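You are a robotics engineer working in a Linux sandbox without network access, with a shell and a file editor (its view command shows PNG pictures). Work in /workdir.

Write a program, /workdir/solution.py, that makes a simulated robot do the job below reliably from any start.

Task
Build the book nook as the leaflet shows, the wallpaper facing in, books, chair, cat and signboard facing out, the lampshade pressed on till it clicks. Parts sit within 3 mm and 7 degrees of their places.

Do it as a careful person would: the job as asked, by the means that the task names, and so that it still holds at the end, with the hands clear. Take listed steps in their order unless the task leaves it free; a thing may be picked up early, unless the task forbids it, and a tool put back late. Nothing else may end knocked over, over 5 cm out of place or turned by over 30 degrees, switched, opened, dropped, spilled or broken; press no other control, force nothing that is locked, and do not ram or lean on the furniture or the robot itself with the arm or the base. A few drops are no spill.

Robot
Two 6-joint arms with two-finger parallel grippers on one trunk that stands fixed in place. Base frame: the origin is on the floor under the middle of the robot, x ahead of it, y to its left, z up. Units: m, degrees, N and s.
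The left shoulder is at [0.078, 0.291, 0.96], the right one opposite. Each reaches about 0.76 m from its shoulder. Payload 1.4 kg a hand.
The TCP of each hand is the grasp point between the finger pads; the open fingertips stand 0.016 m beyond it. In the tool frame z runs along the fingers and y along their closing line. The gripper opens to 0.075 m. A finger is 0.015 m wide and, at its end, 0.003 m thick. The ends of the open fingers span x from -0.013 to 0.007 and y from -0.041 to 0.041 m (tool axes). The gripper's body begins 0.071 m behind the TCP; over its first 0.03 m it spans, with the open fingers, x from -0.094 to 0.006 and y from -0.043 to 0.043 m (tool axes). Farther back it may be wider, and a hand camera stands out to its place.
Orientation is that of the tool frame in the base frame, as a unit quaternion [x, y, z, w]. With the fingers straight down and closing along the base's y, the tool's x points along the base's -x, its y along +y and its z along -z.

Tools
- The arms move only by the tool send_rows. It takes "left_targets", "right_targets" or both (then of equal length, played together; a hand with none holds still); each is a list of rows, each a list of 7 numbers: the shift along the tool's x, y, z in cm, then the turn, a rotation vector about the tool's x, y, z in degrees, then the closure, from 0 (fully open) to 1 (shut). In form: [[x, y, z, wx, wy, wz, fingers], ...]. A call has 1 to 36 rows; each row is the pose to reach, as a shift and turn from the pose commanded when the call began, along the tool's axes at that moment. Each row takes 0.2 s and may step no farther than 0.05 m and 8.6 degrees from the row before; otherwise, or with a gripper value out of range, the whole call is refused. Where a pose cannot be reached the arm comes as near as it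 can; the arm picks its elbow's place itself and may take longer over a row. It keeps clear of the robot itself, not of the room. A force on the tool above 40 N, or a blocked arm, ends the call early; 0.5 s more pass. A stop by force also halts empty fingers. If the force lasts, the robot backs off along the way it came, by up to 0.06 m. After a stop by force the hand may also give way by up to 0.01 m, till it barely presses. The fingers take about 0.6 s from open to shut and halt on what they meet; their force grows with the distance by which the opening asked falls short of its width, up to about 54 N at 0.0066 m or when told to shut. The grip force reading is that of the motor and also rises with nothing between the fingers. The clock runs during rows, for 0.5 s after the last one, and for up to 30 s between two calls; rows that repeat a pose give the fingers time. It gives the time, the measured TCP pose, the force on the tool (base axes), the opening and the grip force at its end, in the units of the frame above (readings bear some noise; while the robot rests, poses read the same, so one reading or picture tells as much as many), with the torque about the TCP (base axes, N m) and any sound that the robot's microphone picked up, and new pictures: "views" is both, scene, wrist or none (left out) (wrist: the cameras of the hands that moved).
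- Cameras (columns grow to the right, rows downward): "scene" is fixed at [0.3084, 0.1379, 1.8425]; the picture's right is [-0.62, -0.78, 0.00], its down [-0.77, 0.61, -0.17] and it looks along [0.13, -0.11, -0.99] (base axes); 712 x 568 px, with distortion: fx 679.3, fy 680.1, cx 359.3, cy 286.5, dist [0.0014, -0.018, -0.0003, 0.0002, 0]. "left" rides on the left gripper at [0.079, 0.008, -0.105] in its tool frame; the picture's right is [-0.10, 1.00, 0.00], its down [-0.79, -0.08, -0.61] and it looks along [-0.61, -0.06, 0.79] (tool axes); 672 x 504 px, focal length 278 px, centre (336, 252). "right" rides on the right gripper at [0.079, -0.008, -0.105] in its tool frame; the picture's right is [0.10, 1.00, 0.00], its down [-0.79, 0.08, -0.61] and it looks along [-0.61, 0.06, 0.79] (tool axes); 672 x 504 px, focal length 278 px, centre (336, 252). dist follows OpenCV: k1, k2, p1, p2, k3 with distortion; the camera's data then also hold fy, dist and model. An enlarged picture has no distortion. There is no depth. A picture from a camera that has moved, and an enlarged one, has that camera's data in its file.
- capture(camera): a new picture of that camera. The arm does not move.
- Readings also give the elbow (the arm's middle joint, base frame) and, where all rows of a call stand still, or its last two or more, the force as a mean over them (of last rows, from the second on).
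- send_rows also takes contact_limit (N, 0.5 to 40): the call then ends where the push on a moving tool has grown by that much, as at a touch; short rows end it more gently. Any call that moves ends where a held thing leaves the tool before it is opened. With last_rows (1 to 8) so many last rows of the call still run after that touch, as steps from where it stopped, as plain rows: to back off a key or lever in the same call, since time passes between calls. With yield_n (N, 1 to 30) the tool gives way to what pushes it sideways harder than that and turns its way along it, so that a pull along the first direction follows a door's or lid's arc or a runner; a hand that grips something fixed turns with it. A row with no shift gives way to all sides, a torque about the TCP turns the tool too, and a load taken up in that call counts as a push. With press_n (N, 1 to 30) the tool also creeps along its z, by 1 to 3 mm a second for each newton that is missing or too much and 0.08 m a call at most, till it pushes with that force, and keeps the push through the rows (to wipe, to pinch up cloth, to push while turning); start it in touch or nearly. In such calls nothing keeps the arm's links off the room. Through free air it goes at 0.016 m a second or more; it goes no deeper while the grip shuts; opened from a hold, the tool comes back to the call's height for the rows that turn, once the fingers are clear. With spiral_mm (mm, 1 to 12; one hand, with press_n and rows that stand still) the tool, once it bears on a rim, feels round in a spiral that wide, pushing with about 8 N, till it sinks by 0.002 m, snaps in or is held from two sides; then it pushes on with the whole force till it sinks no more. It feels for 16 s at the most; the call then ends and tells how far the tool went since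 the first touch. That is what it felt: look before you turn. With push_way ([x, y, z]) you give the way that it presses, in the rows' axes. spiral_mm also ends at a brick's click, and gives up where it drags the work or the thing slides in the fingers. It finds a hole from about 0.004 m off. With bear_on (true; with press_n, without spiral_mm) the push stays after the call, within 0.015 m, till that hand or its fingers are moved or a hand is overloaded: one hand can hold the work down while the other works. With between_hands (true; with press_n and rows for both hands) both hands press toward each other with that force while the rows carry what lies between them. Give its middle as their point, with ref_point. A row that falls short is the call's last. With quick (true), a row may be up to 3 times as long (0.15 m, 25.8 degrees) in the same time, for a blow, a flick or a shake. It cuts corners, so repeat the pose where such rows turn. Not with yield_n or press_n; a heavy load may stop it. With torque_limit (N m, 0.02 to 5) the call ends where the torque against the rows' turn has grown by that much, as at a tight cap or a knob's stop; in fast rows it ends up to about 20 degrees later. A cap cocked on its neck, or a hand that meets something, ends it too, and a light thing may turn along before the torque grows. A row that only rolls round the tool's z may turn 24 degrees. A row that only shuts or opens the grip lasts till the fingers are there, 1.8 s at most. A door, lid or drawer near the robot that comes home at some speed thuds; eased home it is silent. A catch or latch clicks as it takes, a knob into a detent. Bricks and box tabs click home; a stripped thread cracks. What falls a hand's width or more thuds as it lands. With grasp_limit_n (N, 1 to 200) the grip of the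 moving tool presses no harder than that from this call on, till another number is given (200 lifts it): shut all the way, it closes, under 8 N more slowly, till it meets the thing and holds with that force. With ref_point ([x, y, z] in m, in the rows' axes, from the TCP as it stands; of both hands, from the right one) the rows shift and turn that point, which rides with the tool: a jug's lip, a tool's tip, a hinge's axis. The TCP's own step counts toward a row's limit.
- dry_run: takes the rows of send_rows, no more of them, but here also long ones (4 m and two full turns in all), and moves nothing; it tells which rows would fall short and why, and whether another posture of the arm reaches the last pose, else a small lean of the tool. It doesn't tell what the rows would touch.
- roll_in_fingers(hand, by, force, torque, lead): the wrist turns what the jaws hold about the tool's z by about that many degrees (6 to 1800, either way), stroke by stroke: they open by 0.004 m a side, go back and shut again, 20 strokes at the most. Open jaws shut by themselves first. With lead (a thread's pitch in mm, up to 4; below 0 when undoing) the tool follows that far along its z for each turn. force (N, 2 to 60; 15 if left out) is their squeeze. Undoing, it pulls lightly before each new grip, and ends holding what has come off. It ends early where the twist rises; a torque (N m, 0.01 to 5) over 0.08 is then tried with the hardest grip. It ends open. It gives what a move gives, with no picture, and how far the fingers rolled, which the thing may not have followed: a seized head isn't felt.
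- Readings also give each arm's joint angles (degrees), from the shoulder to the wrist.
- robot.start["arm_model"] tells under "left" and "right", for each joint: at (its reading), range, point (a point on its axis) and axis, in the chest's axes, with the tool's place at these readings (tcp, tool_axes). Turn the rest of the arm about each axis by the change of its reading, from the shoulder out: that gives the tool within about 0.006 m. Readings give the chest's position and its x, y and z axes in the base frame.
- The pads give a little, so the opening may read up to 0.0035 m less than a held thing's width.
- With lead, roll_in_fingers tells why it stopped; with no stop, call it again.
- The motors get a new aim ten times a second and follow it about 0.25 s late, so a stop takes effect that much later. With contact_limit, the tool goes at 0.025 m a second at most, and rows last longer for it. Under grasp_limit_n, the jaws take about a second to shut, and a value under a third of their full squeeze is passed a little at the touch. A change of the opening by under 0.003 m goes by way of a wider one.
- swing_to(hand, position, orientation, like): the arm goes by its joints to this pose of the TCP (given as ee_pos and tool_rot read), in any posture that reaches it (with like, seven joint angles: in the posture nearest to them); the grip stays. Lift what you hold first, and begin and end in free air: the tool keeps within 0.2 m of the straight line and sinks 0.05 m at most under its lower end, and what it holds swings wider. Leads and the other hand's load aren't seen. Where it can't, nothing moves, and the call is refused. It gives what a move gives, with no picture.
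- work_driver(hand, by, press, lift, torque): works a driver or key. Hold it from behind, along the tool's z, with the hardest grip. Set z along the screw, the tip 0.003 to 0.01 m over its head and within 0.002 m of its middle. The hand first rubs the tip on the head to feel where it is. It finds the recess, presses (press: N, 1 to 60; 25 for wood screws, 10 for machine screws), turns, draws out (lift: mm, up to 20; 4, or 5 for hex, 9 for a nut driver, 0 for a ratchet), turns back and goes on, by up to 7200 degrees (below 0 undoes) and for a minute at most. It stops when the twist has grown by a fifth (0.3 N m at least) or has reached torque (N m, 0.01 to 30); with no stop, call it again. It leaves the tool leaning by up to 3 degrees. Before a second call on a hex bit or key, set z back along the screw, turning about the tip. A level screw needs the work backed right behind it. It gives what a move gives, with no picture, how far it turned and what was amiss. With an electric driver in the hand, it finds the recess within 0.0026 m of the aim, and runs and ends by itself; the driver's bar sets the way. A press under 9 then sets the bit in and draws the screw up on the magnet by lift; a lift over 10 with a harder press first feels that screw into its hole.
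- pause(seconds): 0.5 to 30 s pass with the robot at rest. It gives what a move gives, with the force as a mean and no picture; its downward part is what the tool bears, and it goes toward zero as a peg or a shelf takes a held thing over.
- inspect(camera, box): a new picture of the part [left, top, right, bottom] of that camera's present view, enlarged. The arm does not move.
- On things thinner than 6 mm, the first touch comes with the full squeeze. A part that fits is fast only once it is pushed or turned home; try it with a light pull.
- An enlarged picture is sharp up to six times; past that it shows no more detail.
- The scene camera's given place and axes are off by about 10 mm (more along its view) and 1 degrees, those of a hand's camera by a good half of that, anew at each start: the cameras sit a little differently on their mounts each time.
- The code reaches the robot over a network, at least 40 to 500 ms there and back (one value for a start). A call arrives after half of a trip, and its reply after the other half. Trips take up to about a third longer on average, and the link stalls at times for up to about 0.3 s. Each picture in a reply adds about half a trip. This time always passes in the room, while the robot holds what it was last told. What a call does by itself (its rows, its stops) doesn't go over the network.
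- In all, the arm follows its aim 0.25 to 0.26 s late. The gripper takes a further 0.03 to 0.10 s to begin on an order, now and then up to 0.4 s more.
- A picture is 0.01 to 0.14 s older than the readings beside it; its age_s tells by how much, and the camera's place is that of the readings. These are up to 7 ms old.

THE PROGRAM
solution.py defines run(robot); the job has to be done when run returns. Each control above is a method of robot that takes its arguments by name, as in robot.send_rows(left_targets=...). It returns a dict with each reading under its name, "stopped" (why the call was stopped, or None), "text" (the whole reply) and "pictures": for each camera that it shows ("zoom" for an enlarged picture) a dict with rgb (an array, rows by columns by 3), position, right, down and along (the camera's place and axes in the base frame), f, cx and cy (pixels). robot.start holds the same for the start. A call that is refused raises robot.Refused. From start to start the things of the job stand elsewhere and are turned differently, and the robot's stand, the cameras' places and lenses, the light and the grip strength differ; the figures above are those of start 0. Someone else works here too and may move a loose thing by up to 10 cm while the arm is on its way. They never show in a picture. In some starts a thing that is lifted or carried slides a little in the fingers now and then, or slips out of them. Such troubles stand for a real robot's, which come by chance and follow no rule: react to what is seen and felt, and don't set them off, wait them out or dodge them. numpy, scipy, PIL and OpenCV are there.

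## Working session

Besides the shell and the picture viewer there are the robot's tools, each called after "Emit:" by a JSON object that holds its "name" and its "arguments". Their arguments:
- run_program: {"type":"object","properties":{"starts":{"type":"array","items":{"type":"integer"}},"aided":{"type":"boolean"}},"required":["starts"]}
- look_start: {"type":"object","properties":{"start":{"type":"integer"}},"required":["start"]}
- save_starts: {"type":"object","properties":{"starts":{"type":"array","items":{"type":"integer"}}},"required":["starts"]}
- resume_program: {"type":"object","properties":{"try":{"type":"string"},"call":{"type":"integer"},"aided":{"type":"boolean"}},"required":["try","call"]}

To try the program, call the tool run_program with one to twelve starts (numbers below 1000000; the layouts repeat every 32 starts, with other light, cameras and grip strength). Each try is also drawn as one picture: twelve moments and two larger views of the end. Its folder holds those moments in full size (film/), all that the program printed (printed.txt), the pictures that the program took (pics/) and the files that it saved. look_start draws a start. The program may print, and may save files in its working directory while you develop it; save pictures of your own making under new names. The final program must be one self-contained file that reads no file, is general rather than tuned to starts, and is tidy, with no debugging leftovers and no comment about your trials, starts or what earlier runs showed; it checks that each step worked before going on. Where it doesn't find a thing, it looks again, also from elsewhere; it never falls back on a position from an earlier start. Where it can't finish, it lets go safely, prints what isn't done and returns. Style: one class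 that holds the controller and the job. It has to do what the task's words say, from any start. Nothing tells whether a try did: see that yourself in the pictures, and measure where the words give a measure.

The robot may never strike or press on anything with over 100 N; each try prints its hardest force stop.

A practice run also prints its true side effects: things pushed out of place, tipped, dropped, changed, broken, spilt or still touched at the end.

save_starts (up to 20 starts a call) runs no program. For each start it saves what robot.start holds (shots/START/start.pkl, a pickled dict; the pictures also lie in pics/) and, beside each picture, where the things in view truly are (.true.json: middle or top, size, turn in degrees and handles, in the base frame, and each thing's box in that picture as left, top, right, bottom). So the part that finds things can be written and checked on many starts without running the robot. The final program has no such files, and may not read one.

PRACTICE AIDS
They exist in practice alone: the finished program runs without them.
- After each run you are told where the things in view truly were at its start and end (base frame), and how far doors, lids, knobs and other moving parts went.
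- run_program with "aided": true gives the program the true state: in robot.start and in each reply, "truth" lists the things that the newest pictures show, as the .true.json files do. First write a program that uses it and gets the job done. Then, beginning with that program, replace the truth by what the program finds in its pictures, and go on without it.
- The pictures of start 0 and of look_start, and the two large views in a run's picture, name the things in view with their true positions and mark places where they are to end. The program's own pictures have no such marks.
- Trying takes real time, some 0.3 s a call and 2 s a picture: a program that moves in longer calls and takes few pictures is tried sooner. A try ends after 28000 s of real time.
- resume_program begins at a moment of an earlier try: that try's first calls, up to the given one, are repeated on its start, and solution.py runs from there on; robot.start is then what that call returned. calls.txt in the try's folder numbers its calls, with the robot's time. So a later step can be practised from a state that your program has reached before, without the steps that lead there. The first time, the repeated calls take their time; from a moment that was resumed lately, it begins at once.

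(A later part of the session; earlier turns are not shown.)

```bash
cd /workdir && sed -n 330,760p src/job.py
```

```text
        faces, options = apply(part.pose, [(0, low[1], high[2] / 2), (0, high[1], high[2] / 2)]), []
        for arm in self.free_arms():
            poses = self.viewpoints(arm, middle, TABLE_Z + 0.03)
            sight = (poses @ arm.mount)[:, :3, 3] - middle
            facing = unit(sight) @ part.pose[:3, 1]
            shown = self.shown(arm, poses, faces, room)[np.arange(len(poses)), np.int32(facing > 0)]
            merit = shown * np.minimum(np.abs(facing), 0.6) / np.maximum(np.linalg.norm(sight, axis=1), 0.17)
            options += [(merit[k], arm, poses[k]) for k in np.argsort(-merit)[:3] if merit[k]]
        for _, arm, target in sorted(options, key=lambda option: -option[0]):
            if self.way(arm, state_of(target, arm), OPEN) is not None:
                self.travel(arm, target, OPEN)
                return arm
        return None

    def examine(self, part):
        """Tells from close by which way a part faces."""
        arm = self.face(part)
        if not arm:
            raise Trouble(f"the {part.name} cannot be seen from close by", part)
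        view = self.picture(arm, self.outline(arm, part), 25)
        merit, at = self.recognise(arm, view, part, part.pose, 0.06)
        self.assume(arm, part, at)
        if merit < 0.75:
            raise Trouble(f"the {part.name} is not where it was", part)
        self.see(arm, view, part, enough=0.3)
        if part.name.endswith("shelf") and not books_in_front(view, part.pose):
            self.assume(arm, part, part.pose @ turn(2, math.pi))
            self.see(arm, view, part, enough=0.3)
        self.unsure.discard(part.name)

    def review(self):
        """Makes sure with the fixed camera that the loose things stand where they are believed to, or finds them anew."""
        self.park(*self.arms)
        view = self.picture(self.scene)
        loose = [thing for thing in self.things.values() if not thing.parent and not thing.seated]
        for thing in [thing for thing in loose if thing.known]:
            group = self.with_load(thing)
            score, seen = Colours(view, self.bodies(group) + self.hands()).scores([one.body for one in group], NEARBY)
            if thing in self.lost or seen.mean() > 0.5 and score.max() < 0.22:
                self.ghosts += [one.body for one in group]
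                thing.local = None
        self.lost = set()
        missing = [thing for thing in map(self.things.get, SEARCH_ORDER) if thing.local is None]
        self.explore([thing for thing in missing if not self.find(thing, self.scene, view)], view)
        self.ghosts = [body for body in self.ghosts if not self.things[body.name].known]

    def explore(self, missing, view):
        """Searches with the hands' cameras, first where the fixed camera does not see."""
        if not missing:
            return
        spots = np.stack(np.meshgrid(np.arange(0.25, 0.8, 0.04), np.arange(-0.6, 0.75, 0.04), TABLE_Z + 0.01), -1).reshape(-1, 3)
        room = Room(self.bodies())
        spots = spots[(inside(self.mat, spots) > -0.03) & room.in_sight(spots + UP, spots)]
        seen = view.inside(view.project(spots), 10) & (cast(view.eye, unit(spots - view.eye), self.bodies() + self.hands())[0] == np.inf)
        wanted = np.where(seen, 0.05, 1.0)
        options = [(arm, self.viewpoints(arm, arm.base + (0.45, 0, 0), TABLE_Z + 0.12)[:150]) for arm in self.free_arms()]
        shown = [self.shown(arm, poses, spots, room) & (np.linalg.norm(spots - poses[:, None, :3, 3], axis=2) < 0.38)
                 for arm, poses in options]
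        for _ in range(8):
            side = int(np.argmax([(some @ wanted).max() for some in shown]))
            (arm, poses), k = options[side], np.argmax(shown[side] @ wanted)
            wanted[shown[side][k]] *= 0.02
            self.travel(arm, poses[k], OPEN)
            view = self.picture(arm)
            missing = [thing for thing in missing if not self.find(thing, arm, view)]
            if not missing:
                return

    def get_to_know(self):
        """Finds all things, and the errors of the arms and cameras."""
        for arm in self.arms:
            self.swing(arm, tool_pose(arm.base + (0.22, arm.base[1] / 3, 0.06), arm.base[1], 0.1))
            self.follow(arm, paced(np.array([state_of(arm.pose, arm), arm.rest]), Room([]), finger_cloud(OPEN)), closure=0.0)
        for _ in range(3):
            self.survey()
            if self.floor.known:
                before = inv(self.scene.camera) @ self.floor.pose
                learnt = all([self.calibrate(arm) for arm in self.arms])
                self.park(*self.arms)
                view = self.picture(self.scene, self.outline(self.scene, self.floor))
                fit = self.fit(self.scene, view, self.floor, spread(3, 0, 0, 1))
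                after = fit.motion @ self.floor.pose
                moved = view.project(apply(after, self.floor.shape.corners)) - view.project(
                    apply(self.scene.camera @ before, self.floor.shape.corners))
                if learnt and fit.support > 0.6 and np.abs(moved).max() < 5:
                    self.mat = outline_of_mat(self.picture(self.scene))
                    return self.review()
            for eye in self.arms + [self.scene]:
                eye.forget()
        raise Trouble("the floor plate cannot be seen well enough")

    # ------------------------------------------------------------ planning

    def seat(self, part):
        """Where a part belongs: its place on the floor plate, shifted with the parts that carry it."""
        under = [self.things[name] for name in part.kind.on]
        shifts = [apply(one.relative @ inv(one.kind.seat), (*one.kind.seat[:2, 3], part.kind.seat[2, 3])) - one.kind.seat[:3, 3]
                  for one in under if one.seated]
        return self.floor.pose @ shift(*np.mean(shifts or [np.zeros(3)], 0)[:2]) @ part.kind.seat

    def nook(self, part, site):
        """The nook as it will stand at this site when a part's turn comes."""
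        return [Body(self.floor.shape, site)] + [Body(one.shape, site @ (one.relative if one.seated else one.kind.seat))
                                                 for one in self.parts[:self.parts.index(part)]]

    def outlook(self, part, site):
        """All that will stand about when a part's turn comes."""
        return self.nook(part, site) + self.bodies([self.floor] + self.parts[:self.parts.index(part) + 1])

    def hold_costs(self, part, at, others, taking=True, reach=True):
        """For each arm and each hold, how hard it is to take the part at this pose or to put it there."""
        kind, tools = part.kind, at @ part.kind.holds
        costs = np.where(kind.square | taking, kind.costs / 2 + (kind.skews + part.mishaps) * taking, np.inf)
        if reach:
            costs += [reach_costs(arm, at, kind.holds, LIFT if taking else kind.way_in) for arm in self.arms]
        some = np.isfinite(costs).any(0)
        gaps = np.minimum(kind.spans[some] + 2 * (SLACK if taking else SLACK - MM), OPEN)
        costs[:, some] += room_costs(self.arms[0], tools[some], gaps, others, Body(part.shape, at))[0]
        return costs

    def take_cost(self, part):
        return self.hold_costs(part, part.pose, self.bodies([part])).min()

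    def transfer(self, part, at, others, skewed=False):
        """The cost, the arm and the hold of the best way to take a part to this pose."""
        kind = part.kind
        costs = self.hold_costs(part, part.pose, others) + np.where(kind.square | skewed, 0, np.inf)
        costs += kind.by_family(self.hold_costs(part, at, others, False))[:, kind.families]
        side, k = np.unravel_index(np.argmin(costs), costs.shape)
        return costs[side, k], self.arms[side], k

    def reach_table(self, kind, places, some, path=LIFT):
        """For each arm, each of these places of a part and some of its holds, the cost of reaching it."""
        costs = np.full((2, len(places), len(kind.holds)), np.inf, np.float32)
        for first in range(0, len(places), 100):
            batch = slice(first, first + 100)
            costs[:, batch, some] = [reach_costs(arm, places[batch, None], kind.holds[some], path) for arm in self.arms]
        return costs

    def slide_costs(self, handle, goals, others):
        """For each arm, goal and hold, how hard it is to slide a thing there. A skewed hold squares it as the fingers shut."""
        kind = handle.kind
        there = kind.by_family(self.reach_table(kind, goals, kind.square))[..., kind.families]
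        return self.hold_costs(handle, handle.pose, others)[:, None] + there

    def lane(self, board, goal):
        """The floor plate or a rack at some places on its way to this pose."""
        return [Body(board.shape, blend(board.pose, goal, share)) for share in np.linspace(0, 1, 6)]

    def in_lane(self, site):
        """The things that are in the way if the floor plate is slid to this site."""
        outlines = [footprint(body) for body in self.lane(self.floor, site)]
        return [thing for thing in self.things.values() if thing is not self.floor and not thing.parent
                for outline in [footprint(thing.body)] if math.dist(outline.mean(0), site[:2, 3]) < 0.45
                and any(distance_between(outline, one) < margin * MM for one, margin in zip(outlines[1:], (5, 7, 7, 7, 14)))]

    def berths(self, homeward, others):
        """The wall rack's pose and those to which it can be slid among these bodies, or back to its place; and the costs."""
        rack, handle, steps = self.rack, self.things["clock wall"], range(-36, 37, 12)
        if homeward:
            berths = around(self.home, steps, steps, range(-24, 25, 8))
            berths = berths[np.linalg.norm(berths[:, :2, 3] - self.home[:2, 3], axis=1) < 39 * MM]
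        else:
            berths = around(rack.pose, range(-120, 61, 20), range(-90, 240, 30), range(-105, 106, 15))
        room = Room([body for body in others if body.name not in [one.name for one in self.with_load(rack)]])
        least = min(4 * MM, room.clearance(rack.pose[None], rack.kind.cloud)[0])
        on_mat = inside(self.mat, corners_at(berths, rack.shape)).min(1) > -10 * MM
        ways = np.array([to_vector(inv(rack.pose) @ berth) for berth in berths[on_mat]]).reshape(-1, 6)
        ways = ways[drag_costs(ways) < np.inf]
        for share in np.linspace(1, 0, 8, endpoint=False):
            ways = ways[room.clearance(rack.pose @ from_vectors(share * ways), rack.kind.cloud) >= least]
        ways = np.r_[np.zeros((1, 6)), ways]
        berths = rack.pose @ from_vectors(ways)
        whole, partly = (self.slide_costs(handle, rack.pose @ from_vectors(share * ways) @ handle.relative,
                                          [body for body in others if body.name != handle.name]).min((0, 2)) for share in (1, 0.6))
        costs = DETOUR + np.minimum(whole, partly + DETOUR) + drag_costs(ways) + np.linalg.norm(ways * (10, 10, 0, 0, 0, 1.5), axis=1)
        costs[0] = 5 * DETOUR if homeward and is_off(rack.pose, self.home, 44, 26) else 0
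        return berths[costs < np.inf], costs[costs < np.inf]

    def wall_costs(self, wall, berths, puts):
        """For each site and each berth of the rack, how hard it is to reach a wall with a hold that will do for its seat."""
        kind = wall.kind
        takes = kind.by_family(self.reach_table(kind, berths @ wall.relative, slice(None)) + kind.costs / 2 + kind.skews)
        return np.minimum([(takes + put[:, None]).min((0, 2)) for put in puts.swapaxes(0, 1)], 10 * DETOUR)

    def handles(self):
        """What the floor plate can be slid by: the pegs that are still free, or the railing."""
        load = self.with_load(self.floor)
        return [one for one in (self.floor, self.things["railing"]) if one in load and (not load[1:] or self.take_cost(one) < np.inf)]

    def haul(self, board, handles, goal):
        """The cost, the arm and the hold of the best way to slide a board to this pose, and the handle."""
        options = []
        for handle in handles:
            kind, there = handle.kind, goal @ inv(board.pose) @ handle.pose
            room = kind.by_family(self.hold_costs(handle, there, self.bodies(self.with_load(board)), False, False))
            costs = self.slide_costs(handle, there[None], self.bodies([handle]))[:, 0]
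            costs += np.minimum(room[:, kind.families] - kind.costs / 2, 5 * DETOUR).clip(0)
            side, k = np.unravel_index(np.argmin(costs), costs.shape)
            options.append((costs[side, k], self.arms[side], k, handle))
        return min(options, key=lambda option: option[0])

    def seat_costs(self, part, sites, urgent):
        """For each arm, site and family of holds, how hard it is to mount a part. For a plate the nook may yet be moved."""
        kind, here = part.kind, self.floor.pose
        reach = 2 * self.reach_table(kind, sites @ kind.seat, kind.coarse, kind.way_in)
        reach = np.minimum(reach, 3 * DETOUR if part.name in RACKED and not urgent else np.inf)
        return kind.by_family(reach + self.hold_costs(part, here @ kind.seat, self.nook(part, here), False, False)[:, None])

    def choose_site(self):
        """Where to build on, so that each part can be taken to its seat with reach to spare and few things have to be moved."""
        here, todo, handles = self.floor.pose, [part for part in self.parts if not part.seated], self.handles()
        sites = around(upright(0, 0, here[2, 3], yaw_of(here)), range(370, 520, 20), range(-80, 190, 25),
                       (0, -12, 12, -28, 28, -45, 45, -65, 65, -90, 90, -120, 120))
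        sites = np.r_[[here], sites[inside(self.mat, corners_at(sites, self.floor.shape)).min(1) > -3 * MM]]
        slides = np.min([self.slide_costs(handle, sites @ inv(here) @ handle.pose, self.bodies([handle])).min((0, 2))
                         for handle in handles], 0, initial=2 * DETOUR)
        totals = 5 + slides + [np.linalg.norm(to_vector(inv(here) @ site) * (10, 10, 0, 0, 0, 2)) for site in sites]
        totals[0], puts = 0, {part: np.maximum(*[self.seat_costs(part, shift(x * MM) @ sites, part is todo[0]) for x in (0, 10)])
                              for part in todo}
        small, walls = (self.with_load(self.things[rack])[1:] for rack in ("small rack", "wall rack"))
        movable, batches = self.with_load(self.floor) + self.with_load(self.rack), [some for some in (walls[:-1], walls[-1:]) if some]

        takings = {part: self.hold_costs(part, part.pose, self.bodies([part] + movable)) for part in todo if part not in walls}

        def estimate(part):
            takes = np.minimum(part.kind.by_family(takings[part]), np.inf if part.parent else DETOUR)
            return np.minimum((takes[:, None] + puts[part]).min((0, 2)), 10 * DETOUR)

        def among_all(parts, k):
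            """How much more these parts cost among all things. A loose part can be moved first, if it can be taken now."""
            gone, more = self.in_lane(sites[k]) + [self.floor], 0
            for part in parts:
                others = self.nook(part, sites[k]) + self.bodies(gone + self.parts[:self.parts.index(part) + 1])
                takes = self.hold_costs(part, part.pose, others) if part.parent or part is todo[0] else takings[part]
                if not part.parent:
                    takes = np.minimum(takes, DETOUR + (part is todo[0] and self.take_cost(part)))
                costs = takes + self.hold_costs(part, sites[k] @ part.kind.seat, others, False)
                more += max(min(costs.min(), 10 * DETOUR) - rough[part][k], 0)
            return more

        rough = {part: estimate(part) for part in takings}
        loose = [part for part in takings if not part.parent and (part.name in SIDED or part is todo[0])]
        for batch in batches:
            berths, costs = self.berths(walls[-1] in batch, self.bodies([self.floor] + self.parts[:self.parts.index(walls[0])]))
            rough[batch[0]] = (costs + sum(self.wall_costs(wall, berths, puts[wall]) for wall in batch)).min(1)
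        return sites[cheapest(
            totals + sum(rough.values()),
            lambda k: sum(0.7 * DETOUR if thing in self.parts else np.inf for thing in self.in_lane(sites[k]) if k),
            functools.partial(among_all, small), functools.partial(among_all, loose),
            lambda k: max(self.haul(self.floor, handles, sites[k])[0] - slides[k] - DETOUR, 0) if k and self.with_load(self.floor)[1:] else 0,
            lambda k: sum(max(self.choose_berth(wall, sites[k], 2, wall is todo[0])[0] - rough[wall][k], 0) for wall, *_ in batches))]

    def choose_berth(self, first, site, tries=8, urgent=False):
        """The cost and the pose to slide the wall rack to, so that this part can be had, and the walls that come next."""
        *walls, clock = self.with_load(self.rack)[1:]
        walls, inverse = [clock] if first is clock else walls, inv(self.rack.pose)
        berths, costs = self.berths(first is clock, self.outlook(first, site) + [first.body] if first in walls else self.bodies())
        puts = {wall: self.seat_costs(wall, site[None], urgent and wall is first) for wall in walls}

        def exact(part, k):
            motions = {one.name: berths[k] @ inverse for one in self.with_load(self.rack)}
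            *others, body = [Body(body.shape, motions.get(body.name, np.eye(4)) @ body.pose)
                             for body in (self.outlook(part, site) if part in walls else self.bodies([part])) + [part.body]]
            takes = self.hold_costs(part, body.pose, others) + np.where(part.kind.square | bool(k or part is not clock), 0, np.inf)
            return min((part.kind.by_family(takes)[:, None] + puts.get(part, 0)).min(), 10 * DETOUR if part is first else 5 * DETOUR)

        rough = costs + (first in walls) * sum(self.wall_costs(wall, berths, puts[wall])[0] for wall in walls)
        order, tried = list(np.argsort(rough)), []
        while order and len(tried) < tries:
            k = order[0]
            tried.append((costs[k] + sum(exact(part, k) for part in (walls if first in walls else [first])), berths[k]))
            order = [i for i in order[1:] if rough[i] < min(cost for cost, _ in tried)
                     and (not i * k or is_off(berths[i], berths[k], *((45, 25) if first in walls else (15, 10))))]
        return min(tried, key=lambda entry: entry[0])

    def spots(self, part):
        """Free places on the table for a part, with a cost for those that are far, tight or before a far part."""
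        kind, yaws = part.kind, np.arange(0, 360 / part.kind.symmetry, 30) if part.kind.symmetry else [0]
        spots = np.array([upright(x, y, TABLE_Z - kind.shape.low[2], yaw * RAD) for x in np.arange(0.28, 0.64, 0.03)
                          for y in np.arange(-0.5, 0.72, 0.03) for yaw in yaws])
        spots = spots[inside(self.mat, corners_at(spots, kind.shape)).min(1) > 12 * MM]
        kept_free = [body for board, goal in ((self.floor, self.site), (self.rack, self.home), (self.rack, self.berth))
                     if board.known for body in self.lane(board, goal)]
        free = Room(self.bodies([part]) + kept_free).clearance(spots, kind.cloud * (1, 1, 0))
        spots, free = spots[free > 17 * MM], free[free > 17 * MM]
        costs = 2 * np.linalg.norm(spots[:, :3, 3] - part.pose[:3, 3], axis=1) + 40 * (MARGINS[-1] - free)
        costs += 20 * np.maximum(0.22 - np.linalg.norm(spots[:, :2, 3] - self.site[:2, 3], axis=1), 0) * (part.name in SIDED)
        for one, arm in itertools.product(self.parts, self.arms):
            if one is not part and not one.parent and one.known and 0.56 < math.dist(one.pose[:2, 3], arm.base[:2]) < 0.72:
                out = unit(one.pose[:2, 3] - arm.base[:2])
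                along, across = ((one.pose[:2, 3] - spots[:, :2, 3]) @ np.c_[out, out[::-1] * (1, -1)]).T
                costs += 3 * ((along > 0) & (along < 0.19) & (np.abs(across) < 0.06 + kind.shape.high[0]))
        return spots, costs

    def choose_spot(self, part):
        """The cost and the pose of a spot to which a part can be taken now, and from there to its seat later."""
        kind, (spots, extra) = part.kind, self.spots(part)
        now, later = self.bodies([part]), self.outlook(part, self.site)
        takes = kind.by_family(self.hold_costs(part, part.pose, now))
        puts = kind.by_family(self.hold_costs(part, self.site @ kind.seat, later, False))

        def total(first, second):
            return (takes[:, None] + first).min((0, 2)) + (puts[:, None] + second).min((0, 2))

        table = kind.by_family(self.reach_table(kind, spots, kind.coarse) + kind.costs / 2)
        rough, best = total(table, table) + extra, (np.inf, None)
        for _ in range(60 * bool(len(spots))):
            k = np.argmin(rough)
            if rough[k] + 1 >= best[0]:
                break
            first, second = (kind.by_family(self.hold_costs(part, spots[k], others, False))[:, None] for others in (now, later))
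            cost = total(first, second)[0] + extra[k]
            alike = (np.linalg.norm(spots[:, :2, 3] - spots[k, :2, 3], axis=1) < 0.05) & (spots[:, :2, 0] @ spots[k, :2, 0] > 0.8)
            rough += alike * min(cost - rough[k], 4) / 2
            best, rough[k] = min(best, (cost, spots[k]), key=lambda entry: entry[0]), np.inf
        return best

    def easiest(self, arm, places, extra=0.0):
        """The number of the place at which the held part, as it lies in the hand, is easiest to put."""
        tools = places @ inv(arm.load.relative)
        costs = reach_costs(arm, places, inv(arm.load.relative)) + extra
        some = np.argsort(costs)[:60]
        gaps = np.full(len(some), round(arm.gap + 2 * SLACK - MM, 3))
        return some[np.argmin(costs[some] + np.minimum(room_costs(arm, tools[some], gaps, self.bodies([arm.load]))[0], 20))]

    # ------------------------------------------------------------ moving

    def hand_cloud(self, arm, gap):
        cloud = [finger_cloud(round(gap, 3)), palm_cloud(round(gap, 3))]
        if arm.load:
            cloud.append(apply(arm.load.relative, arm.load.kind.cloud))
        return np.concatenate(cloud)

    def push(self, arm, thing, stations, point=(0, 0, 0), step=0.003, **manner):
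        """Takes a held thing through poses, each with a force at a point of the thing."""
        stations = [(at @ inv(thing.relative), force) for at, force in stations]
        self.press(arm, stations, apply(thing.relative, point), step, **manner)

    def travel(self, arm, target, gap=None):
        """Takes the hand and its load to a pose in free air; the other arm makes room, unless it holds something."""
        self.park(*[other for other in self.free_arms() if other is not arm])
        self.move(arm, state_of(target, arm), gap)

    def way(self, arm, goal, gap):
        cloud = self.hand_cloud(arm, max(gap or 0, arm.gap))
        return find_way(arm, Room(self.obstacles(arm), TABLE_Z), cloud, state_of(arm.pose, arm), goal)

    def move(self, arm, goal, gap=None):
        if arm.adrift:
            self.swing(arm, arm.forward(arm.angles + arm.lag))
        way = self.way(arm, goal, gap)
        if way is None:
            raise Trouble(f"there is no free way for the {arm.side} hand")
        self.follow(arm, way, None if gap is None else 1 - gap / OPEN)

    def park(self, *arms):
        for arm in arms:
            if not arm.parked:
                self.move(arm, arm.rest)

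    # ------------------------------------------------------------ handling

    def glance(self, arm, thing, *wider):
        """Finds a thing anew from close by, and first the rack or floor plate on which it stands."""
        view = self.picture(arm, self.outline(arm, thing), 90 if thing.parent else 40)
        if thing.parent:
            self.see(arm, view, thing.parent, *wider)
        return self.see(arm, view, thing, *([PLAY] if thing.parent else wider))

    def sight(self, arm, thing):
        if not self.glance(arm, thing, spread(5, 0, 0, 4 * bool((thing.parent or thing).kind.symmetry))):
            raise Trouble(f"the {thing.name} is not where it was", thing.parent or thing)

    def see_held(self, arm, view, part):
        """Finds a part in the fingers, where it may have slid. Of a wall, which shows edge-on, only the give can be told."""
        turning = bool(part.kind.symmetry)
        if part.name.endswith("wall"):
            part.loosen(part.in_grip(0.05, 0.15, 0.05, 0.25, 0.08, 0.25))
            return self.see(arm, view, part, part.in_grip(0.1, 0.6, 0.1, 1.2, 0.1, 1.2))
        part.loosen(spread(0.1, 0.1, 0.2, 0.1 * turning))
        sliding = part.in_grip(0.8, 0.4, 0.8, 2, 6, 2)
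        return self.see(arm, view, part, np.c_[sliding, spread(0, 2.5, 0, 0), spread(0, 0, 0, 3 * turning)])

    def look(self, arm, part):
        """Finds the part in the hand, the board under it and what it is to stand on, all in one view."""
        view = self.picture(arm, self.outline(arm, part), 90)
        board = self.things[RACKED[part.name][0]] if self.leaving else self.floor
        if not self.see(arm, view, board, spread(4, 0, 0, 2), spread(20, 0, 0, 6)):
            raise Trouble(f"the {board.name} is not where it was", board)
        for name in part.kind.on:
            if not name.endswith("wall"):
                self.see(arm, view, self.things[name], PLAY)
        return self.see_held(arm, view, part)

    def watch(self, part):
        """Has the other hand find out from before or behind how a part lies in the fingers."""
        other = self.face(part)
        if other:
            view = self.picture(other, self.outline(other, part, self.floor), 25)
            self.see(other, view, self.floor, spread(4, 0, 0, 2))
            part.loosen(part.in_grip(1.5, 0.2, 1.5, 0.3, 2, 0.3))
            self.see(other, view, part, part.in_grip(6, 0.5, 6, 1, 12, 1), enough=0.5)
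            self.park(other)

    def rise(self, tool, thing):
        """How far the hand must go up from a pose in which it holds a thing for the fingers to clear it."""
        return max(apply(thing.pose, thing.shape.corners)[:, 2].max() - apply(tool, FINGER_END)[:, 2].min(), 0) + 13 * MM

    def take(self, arm, thing, k):
        """Grips a thing with one of its holds."""
        kind, grip, hold, side = thing.kind, thing.kind.grips[k], thing.kind.holds[k], self.arms.index(arm)
        planned, narrow = thing.pose @ hold, min(kind.spans[k] + 2 * SLACK, OPEN)
        free = room_costs(arm, planned[None], np.array([narrow]), self.bodies([thing]))[1][0]
        thing.mishaps[side, k] += 1
        self.travel(arm, shift(z=self.rise(planned, thing)) @ planned, min(narrow + np.clip(free - 4 * MM, 0, 8 * MM), OPEN))
        self.sight(arm, thing)
        if math.dist(planned[:3, 3], (thing.pose @ hold)[:3, 3]) > 8 * MM:
            raise Trouble(f"the {thing.name} has moved")
        self.go(arm, thing.pose @ hold)
        self.glance(arm, thing)
        if math.dist(arm.pose[:3, 3], (thing.pose @ hold)[:3, 3]) > 2 * MM:
            self.go(arm, thing.pose @ hold)
        if thing is self.floor:
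            self.press(arm, [(thing.pose @ hold, 2)], TIP, 0.003)
        self.set_gap(arm, 0)
        if not max(grip.width - 5 * MM, 1.5 * MM) < arm.gap < max(grip.width, kind.spans[k]) + 4 * MM:
            self.set_gap(arm, narrow)
            self.go(arm, shift(z=self.rise(arm.pose, thing)) @ arm.pose)
            raise Trouble(f"the fingers missed the {thing.name}")
        arm.load, arm.held_gap, thing.seated = thing, min(arm.gap, grip.width), False
```

```bash
cd /workdir && sed -n 760,1180p src/job.py
```

```text
        arm.load, arm.held_gap, thing.seated = thing, min(arm.gap, grip.width), False
        thing.hand_over(arm)
        self.square_up(arm, thing, grip)

    def square_up(self, arm, thing, grip):
        """Allows for the fingers having centred and turned a thing. A skewed hand may have turned it only partly."""
        axis = np.cross(thing.relative[:3, :3] @ turn(2, grip.heading * RAD)[:3, 1], (0, 1, 0))
        point, before = apply(thing.relative, grip.point), thing.local
        thing.loosen(thing.in_grip(0.4 + abs(grip.skew) / 12, 0.8, 0.4, 0.9, 0.5 if thing.name in RACKED else 1.1,
                                   0.9 + abs(grip.skew) / 17))
        options = [shift(point[0], 0, point[2]) @ from_vector(np.r_[0, 0, 0, share * math.asin(np.linalg.norm(axis)) * unit(axis)])
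                   @ shift(*-point) @ before for share in np.linspace(1, 0, 1 + abs(grip.skew) // 6)]
        view, supports = self.picture(arm, self.outline(arm, thing), 60) if grip.skew else None, []
        for thing.local in options:
            supports.append(view and self.fit(arm, view, thing).support)
        thing.local = options[np.argmax(supports)]

    def lift(self, arm, part):
        self.go(arm, shift(z=24 * MM) @ arm.pose)
        self.see_held(arm, self.picture(arm, self.outline(arm, part), 20), part)

    def let_go(self, arm, parent):
        """Opens the hand without a jolt and takes it up and clear."""
        thing, arm.load = arm.load, None
        thing.hand_over(parent)
        self.set_gap(arm, arm.gap + 2 * SLACK)
        self.go(arm, shift(z=self.rise(arm.pose, thing)) @ arm.pose)

    def set_down(self, arm, spots, costs):
        """Stands the held part on the table, at the best of these spots."""
        part = arm.load
        spots = (spots[:, None] @ part.kind.turns).reshape(-1, 4, 4)
        spot = spots[self.easiest(arm, spots, np.repeat(costs, len(part.kind.turns)))]
        self.travel(arm, shift(z=20 * MM) @ spot @ inv(part.relative))
        self.see_held(arm, self.picture(arm, self.outline(arm, part), 20), part)
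        self.push(arm, part, [(spot, 0), (spot, 1.5)], step=0.005)
        self.relax(arm)
        self.let_go(arm, None)
        part.settle()
        self.sight(arm, part)

    def hindrance(self, part):
        """A loose part that had better be moved before this one is taken, if there is one."""
        near = [one for one in self.parts if one is not part and not one.parent
                and math.dist(one.pose[:3, 3], part.pose[:3, 3]) < 0.25]
        fixed = self.bodies([part] + near)
        costs = self.hold_costs(part, part.pose, fixed)
        some = np.isfinite(costs)
        extras = np.array([self.hold_costs(part, part.pose, fixed + [one.body])[some] - costs[some] for one in near])
        if extras.size:
            extras = extras[:, np.argmin(costs[some] + np.minimum(extras, 4).sum(0))]
            options = [(self.take_cost(one), k) for k, one in enumerate(near) if extras[k] > 4]
            return near[min(options)[1]] if options else None

    def bring_out(self, part, limit=np.inf, waiting=()):
        """Takes a part to a handy spot if that costs less than this, or else a part that hinders it; tells whether it did."""
        other = self.take_cost(part) > DETOUR and self.hindrance(part)
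        if other and other not in waiting and self.bring_out(other, waiting=[*waiting, part]):
            return True
        cost, spot = self.choose_spot(part)
        if cost < limit:
            self.stow(part, spot)
        return cost < limit

    def stow(self, part, spot):
        _, arm, k = self.transfer(part, spot, self.bodies([part]), skewed=True)
        self.take(arm, part, k)
        self.lift(arm, part)
        angles = np.array([0, -13, 13, -26, 26])
        self.set_down(arm, around(spot, [0], [0], angles), np.abs(angles) / 13)
        part.mishaps[:] = 0

    def slide(self, board, handles, goal):
        """Slides the floor plate or a rack toward a pose, as far as one grip goes, by a handle that stands on it."""
        for goal in [blend(board.pose, goal, share) for share in (1, 0.8, 0.6, 0.4)]:
            cost, arm, k, handle = self.haul(board, handles, goal)
            if cost < np.inf:
                break
        self.slides, place, seated = self.slides + 1, handle.relative, handle.seated
        if cost == np.inf:
            raise Trouble(f"the {board.name} is out of reach")
        self.take(arm, handle, k)
        if handle is not board:
            board.put(arm, handle.relative @ inv(place), spread(2, 1, 1, 1))
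        try:
            self.drag(arm, board, goal)
        finally:
            board.hand_over(None)
            if handle is not board:
                handle.put(board, place, spread(0.4, 0.2, 1, 0.3))
            board.settle()
            self.let_go(arm, None if handle is board else board)
        handle.mishaps[:] = 0
        self.sight(arm, board)
        if seated:
            self.approve(arm, handle)

    def drag(self, arm, board, goal):
        """Draws a held board to a pose in stages, as long as its handle stays upright."""
        start, way = board.pose, to_vector(inv(board.pose) @ goal)
        stages = math.ceil(max(np.linalg.norm(way[:3]) / 0.045, abs(way[5]) / (18 * RAD), 1))
        for stage in range(1, stages + 3):
            self.push(arm, board, [(board.pose, 1), (blend(start, goal, min(stage / stages, 1)), 1)], step=0.006)
            self.relax(arm)
            board.loosen(spread(2, 1, 1.5, 2))
            view = self.picture(arm, self.outline(arm, board, arm.load))
            if not all(self.see(arm, view, thing, spread(15, 0, 4, 8)) for thing in dict.fromkeys((board, arm.load))):
                return
            if not is_off(board.pose, goal, 5, 3) or tilt_of(arm.load.pose) > 5 * RAD:
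                return

    # ------------------------------------------------------------ mounting

    def above(self, arm, place, height):
        """The held part's pose at a height on its way down to a place."""
        return arm.descent(place @ inv(arm.load.relative), place[:3, 3])(height) @ place

    def line_up(self, arm, part, place, height):
        """Brings the held part to a height above a place, coming down anew until it is close enough."""
        for attempt in range(3):
            if attempt:
                self.go(arm, self.above(arm, place(), height + 12 * MM) @ inv(part.relative))
            self.go(arm, self.above(arm, place(), height) @ inv(part.relative), 0.007)
            self.look(arm, part)
            miss = part.pose[:3, 3] - place()[:3, 3]
            if np.linalg.norm(miss[:2]) < 1.8 * MM and miss[2] > height - 3 * MM:
                return

    def onto_pegs(self, arm, part, seat):
        """Lowers a part over its pegs."""
        self.line_up(arm, part, seat, (PEG + 5) * MM)
        self.push(arm, part, [(self.above(arm, seat(), (PEG + 1.5) * MM), 0), (seat(), 0), (seat(), 3)])

    def into_slots(self, arm, part, seat):
        """Sets a plate down aslant just short of its slots, draws it across ever harder till it drops in, and rights it."""
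        side, foot = part.kind.outward, (0, 0, -TAB * MM)

        def at(*where):
            return seat() @ slanted(side, *where)

        def push(*stations, **manner):
            self.push(arm, part, stations, foot, 1.2 * MM, **manner)
            return apply(inv(seat()) @ part.pose, foot) * (1, side, 1) - foot

        self.line_up(arm, part, lambda: at(-2, TAB, 6), 5 * MM)
        push((self.above(arm, at(-2, TAB, 6), 1.5 * MM), 0), (at(-2, 8, 6), 1))
        across = side * seat()[:3, 1]
        for pull, swing in zip((0.7, 1.4, 2.1, 2.8, 3.5), itertools.cycle((2, -2))):
            if push((at(2, 8, 6, swing), pull * across - 1.5 * UP), yielding=across, onward=True)[1] > 6 * MM:
                return
            if push((at(2, 6, 6, -swing), 0.5 * across - 2.5 * UP), onward=True)[2] < 6.3 * MM:
                push((at(2, 1, 0, 1), 2), (at(0, 0, -0.5), 4), (at(0, 0, 0), 4), onward=True)
                return

    def onto_tabs(self, arm, part, seat):
        """Draws the low end of a slanting beam inward over one wall's tab, and then the other end over the other's.

        Outward the walls tip along with the beam. The one that leans more comes first, and is righted on the way.
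        """
        wall = max(map(self.things.get, part.kind.on), key=lambda wall: wall.leaning)
        side, out = np.sign(apply(inv(seat()), wall.pose[:3, 3])[0]), max(wall.leaning, 0) / MM

        def at(inward, height, slant):
            tab = apply(inv(seat()) @ wall.pose, (0, -wall.leaning, WALL * MM))[0]
            return seat() @ shift(tab - side * inward * MM, 0, height * MM) @ turn(1, side * slant * RAD) @ shift(-side * 75 * MM)

        self.line_up(arm, part, lambda: at(-out - 3, 8, 4), 5 * MM)
        self.push(arm, part, [(at(-out - 3, 5, 4), 1), (at(5, 4, 4), 1.5), (at(3, 2, 3), 1.5)], (side * 75 * MM, 0, 0), 1.2 * MM)
        for _ in range(3):
            self.push(arm, part, [(at(3, 2, 3.5), 0.5), (at(3, 2, 1), 1.5), (at(-6, 2, 0), 2), (at(2, 0, 0), 3), (at(0, 0, 0), 4)],
                      (-side * 25 * MM, 0, 0), 0.8 * MM)
            first, second = apply(inv(seat()) @ part.pose, [(side * 75 * MM, 0, 0), (-side * 75 * MM, 0, 0)])[:, 2]
            if first > 6 * MM or second < 4 * MM:
                return

    def click(self, arm):
        """Presses the lampshade harder and harder till it clicks, and tells whether it has."""
        seat = self.shade.pose
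        if not self.clicked:
            for force in (8, 12, 16, 20):
                self.push(arm, self.shade, [(seat, force)])
                if self.clicked:
                    break
            self.relax(arm)
        return self.clicked

    def short_of(self, arm, part, seat):
        """How far the held part is from a seat: above it, or beside it as the hand's camera sees it."""
        miss, sight = part.pose[:3, 3] - seat[:3, 3], unit(part.pose[:3, 3] - arm.camera[:3, 3])
        return max(miss[2], 0.85 * np.linalg.norm(np.cross(miss, sight)))

    def insert(self, arm, part, seat):
        """Works the held part into a seat, trying again a little aside; tells whether it has gone in."""
        beam = part.name.endswith("beam")
        turned = part.kind.turns[self.easiest(arm, seat() @ part.kind.turns)]
        way = self.into_slots if part.name in RACKED else self.onto_tabs if beam else self.onto_pegs
        before = shift(y=13 * MM * part.name.endswith("wall")) @ turned
        self.travel(arm, self.above(arm, seat() @ before, part.kind.depth + 17 * MM) @ inv(part.relative))
        seen = self.look(arm, part)
        for attempt, offset in enumerate((0, 0, 0, 1.5, -1.5, 0, 3, -3)):
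            if (attempt in (2, 5) or not attempt and not seen) and not self.leaving:
                self.watch(part)
            aside = shift(*offset * MM * unit(arm.pose[:3, int(beam)] * (1, 1, 0)))
            way(arm, part, lambda: aside @ seat() @ turned)
            self.relax(arm)
            self.floor.loosen(spread(0.4, 0, 0, 0.2))
            for wall in self.wobbly(self.floor):
                wall.put(self.floor, wall.kind.seat @ turn(0, -wall.leaning / (WALL * MM)), PLAY)
            self.look(arm, part)
            if self.short_of(arm, part, seat()) < 0.3 * part.kind.depth + (0.2 * attempt + 2.4 * (part is self.shade)) * MM:
                if part is not self.shade or self.click(arm):
                    return True
            self.go(arm, shift(z=16 * MM) @ arm.pose)
        self.go(arm, self.above(arm, seat() @ before, part.kind.depth + 17 * MM) @ inv(part.relative))
        return False

    def stands(self, part):
        """Whether a part can stand on the table by itself: no plate can, nor the shade once the lamp hangs on it."""
        return part.name not in RACKED and not (part is self.shade and self.clicked)

    def mount(self, arm, part):
        """Sets the held part into its seat and lets go of it. If it will not go in, it is put down to be taken anew."""
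        if not self.insert(arm, part, lambda: self.seat(part)):
            if self.stands(part):
                self.unsure |= {part.name} & set(SIDED)
                self.put_aside(arm)
            raise Trouble(f"the {part.name} does not go into its seat")
        self.let_go(arm, self.floor)
        self.approve(arm, part)

    def put_back(self, arm):
        """Returns a held plate, which cannot stand on the table, to its slots in the rack."""
        if arm.load and arm.load.name in RACKED:
            name, x, y = RACKED[arm.load.name]
            rack, self.leaving = self.things[name], True
            if not (rack.known and self.insert(arm, arm.load, lambda: rack.pose @ shift(x * MM, y * MM))):
                raise Trouble(f"the {arm.load.name} does not go into its rack")
            self.let_go(arm, rack)

    def put_aside(self, arm):
        if arm.load:
            spots, costs = self.spots(arm.load)
            lamp = arm.load.kind.seat[2, 3] if arm.load is self.shade and self.clicked else 0
            self.set_down(arm, shift(z=lamp) @ spots, costs)

    def right(self, wall):
        """Pushes the top of the leaning window wall upright with one finger; the other passes before the back beam."""
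        kind, gap = wall.kind, 0.06
        tools = self.seat(wall) @ shift(y=(PLY / 2 + 1.2) * MM - gap / 2, z=4 * MM) @ kind.holds
        back = shift(*self.seat(wall)[:3, 1] * (wall.leaning + 4 * MM))
        costs = room_costs(self.arms[0], back @ tools, np.full(len(tools), gap), self.bodies([wall]))[0]
        costs = costs + kind.costs + [reach_costs(arm, back, tools) for arm in self.arms]
        side, k = np.unravel_index(np.argmin(costs), costs.shape)
        self.rightings += 1
        if costs[side, k] < np.inf:
            arm, hold = self.arms[side], inv(self.seat(wall)) @ tools[k]
            self.travel(arm, shift(z=self.rise(tools[k], wall) + 9 * MM) @ back @ tools[k], gap)
            self.sight(arm, wall)
            for place in (back, np.eye(4), back, shift(z=self.rise(tools[k], wall) + 9 * MM) @ back):
                self.go(arm, place @ self.seat(wall) @ hold, 0.004)
            wall.loosen(PLAY)
            self.sight(arm, wall)

    def approve(self, arm, part):
        """Checks that a part has stayed in its seat, if need be in a second view from elsewhere."""
        free = bool(part.kind.symmetry)
        turned = min(part.kind.turns, key=lambda T: abs(yaw_of(inv(part.pose) @ self.seat(part) @ T)))
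        for again in (False, True):
            part.put(self.floor, inv(self.floor.pose) @ self.seat(part) @ turned, spread(0.5, 0.15, 0.5, 0.8 * free + 0.05))
            arm = again and self.face(part) or arm
            view = self.picture(arm, self.outline(arm, part), 90)
            self.see(arm, view, self.floor, spread(4, 0, 0, 2))
            seen = self.see(arm, view, part, spread(3, 3, 5, 5 * free), enough=0.5)
            miss = to_vector(inv(self.floor.pose @ part.kind.seat @ turned) @ part.pose)
            part.seated = seen and np.linalg.norm(miss[:3]) < 2.5 * MM and np.linalg.norm(miss[3:5 + free]) < 5 * RAD
            if part.seated:
                for wall in [self.things[name] for name in part.kind.on if name.endswith("wall")]:
                    wall.put(self.floor, wall.kind.seat, spread(0.2, 0.1, 0.1, 0.1))
                self.troubles = 0
                return
        raise Trouble(f"the {part.name} is not in its seat", None if seen else part)

    # ------------------------------------------------------------ the order of work

    def prepare(self):
        """One step toward having the floor plate in easy reach."""
        if self.site is None:
            self.home = self.rack.pose if self.home is None else self.home
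            self.site = self.choose_site()
            self.berth = self.choose_berth(self.with_load(self.rack)[1], self.site)[1] if self.with_load(self.rack)[1:] else self.home
        self.ready = not is_off(self.floor.pose, self.site, 12, 6) or self.slides >= MOST_SLIDES
        if self.ready:
            return
        options = [(*self.choose_spot(thing), thing) for thing in self.in_lane(self.site) if thing in self.parts]
        cost, spot, part = min(options, key=lambda option: option[0], default=(0, None, None))
        if not part:
            self.slide(self.floor, self.handles(), self.site)
            self.site = None
        elif cost < np.inf:
            self.stow(part, spot)
        elif not self.bring_out(part):
            raise Trouble("there is no room for the floor plate")

    def provide(self, part, urgent):
        """Moves a loose part or what hinders it, if it would be hard to mount when its turn comes; tells whether it did."""
        later = self.outlook(part, self.site)
        cost = self.transfer(part, self.site @ part.kind.seat, later)[0]
        if cost < DETOUR + 2:
            return False
        take_now, take_later = self.take_cost(part), self.hold_costs(part, part.pose, later).min()
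        if not urgent and take_later < min(take_now + 1.5, DETOUR):
            return False
        return self.bring_out(part, cost - 3) or take_later > DETOUR and self.shift_rack(part)

    def shift_rack(self, part):
        """Slides the wall rack if that makes this part easier to have, and tells whether it did."""
        if self.slides >= MOST_SLIDES or not self.with_load(self.rack)[1:]:
            return False
        berth = self.choose_berth(part, self.site, 8 if part.parent else 60)[1]
        if not is_off(self.rack.pose, berth, 8, 5):
            return False
        self.slide(self.rack, [self.things["clock wall"]], berth)
        return True

    def shift_nook(self):
        """Plans to slide the half-built nook if that makes the next parts easier to mount, and tells whether it does."""
        if self.handles() and self.slides < MOST_SLIDES:
            self.site = self.choose_site()
            self.ready = not is_off(self.floor.pose, self.site, 12, 6)
        return not self.ready

    def askew(self):
        wall = self.things["window wall"]
        return wall.seated and wall.leaning > 3.5 * MM and self.rightings < MOST_RIGHTINGS

    def step(self):
        """Does the next thing that has to be done."""
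        part = next((part for part in self.parts if not part.seated), None)
        for one in [self.floor] + self.parts:
            if not one.known:
                raise Trouble(f"the {one.name} cannot be found")
        for arm in self.arms:
            if arm.load:
                keep_on = arm.load is part and self.ready and (self.troubles % 3 or not self.stands(part))
                return self.mount(arm, part) if keep_on else self.put_aside(arm)
        if self.askew():
            return self.right(self.things["window wall"])
        if self.unsure:
            return self.examine(self.things[min(self.unsure)])
        if not self.ready:
            return self.prepare()
        self.site = self.floor.pose
        if any(self.provide(one, one is part) for one in self.parts if not one.parent):
            return None
        cost, arm, k = self.transfer(part, self.seat(part), self.bodies([part]))
        astray = part.name == "clock wall" and is_off(self.rack.pose, self.home, 44, 26)
        if part.parent is self.rack and (astray or cost > DETOUR) and self.shift_rack(part):
            return None
        if cost > 2 * DETOUR and self.shift_nook():
            return None
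        if cost == np.inf:
            raise Trouble(f"the {part.name} is out of reach")
        self.take(arm, part, k)
        self.lift(arm, part)
        self.mount(arm, part)

    def recover(self):
        """Backs off after a trouble and finds out how things stand."""
        for thing in self.lost:
            if thing.known:
                thing.hand_over(None)
        for arm in self.arms:
            arm.load = None if arm.load in self.lost else arm.load
            if not arm.parked:
                self.go(arm, shift(z=20 * MM) @ arm.pose)
        self.review()

    def work(self):
        """Goes on step by step till all parts sit, or till troubles keep coming with no headway."""
        troubled = False
        for _ in range(MOST_STEPS):
            if self.troubles > MOST_TROUBLES or all(part.seated for part in self.parts) and not self.askew():
                return
            try:
                if troubled:
                    self.recover()
                troubled = False
                self.step()
            except self.setbacks as trouble:
                print("Trouble:", trouble)
                self.troubles, troubled = self.troubles + 1, True
                self.lost |= {getattr(trouble, "lost", None)} - {None}

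    def finish(self):
        """Sets down what a hand still holds, takes both hands clear and tells how far the job has got."""
        for arm, action in itertools.product(self.arms, (self.put_back, self.put_aside, self.park)):
            arm.load = None if arm.load in self.lost else arm.load
            try:
                action(arm)
            except self.setbacks as trouble:
                print("Trouble:", trouble)
        left = [part.name for part in self.parts if not part.seated]
        print(f"Not done: {', '.join(left)}." if left else "The book nook is built.")

    def build(self):
        try:
            self.get_to_know()
            self.work()
        except self.setbacks as trouble:
            print("Trouble:", trouble)
        self.finish()


def run(robot):
    BookNook(robot).build()
```

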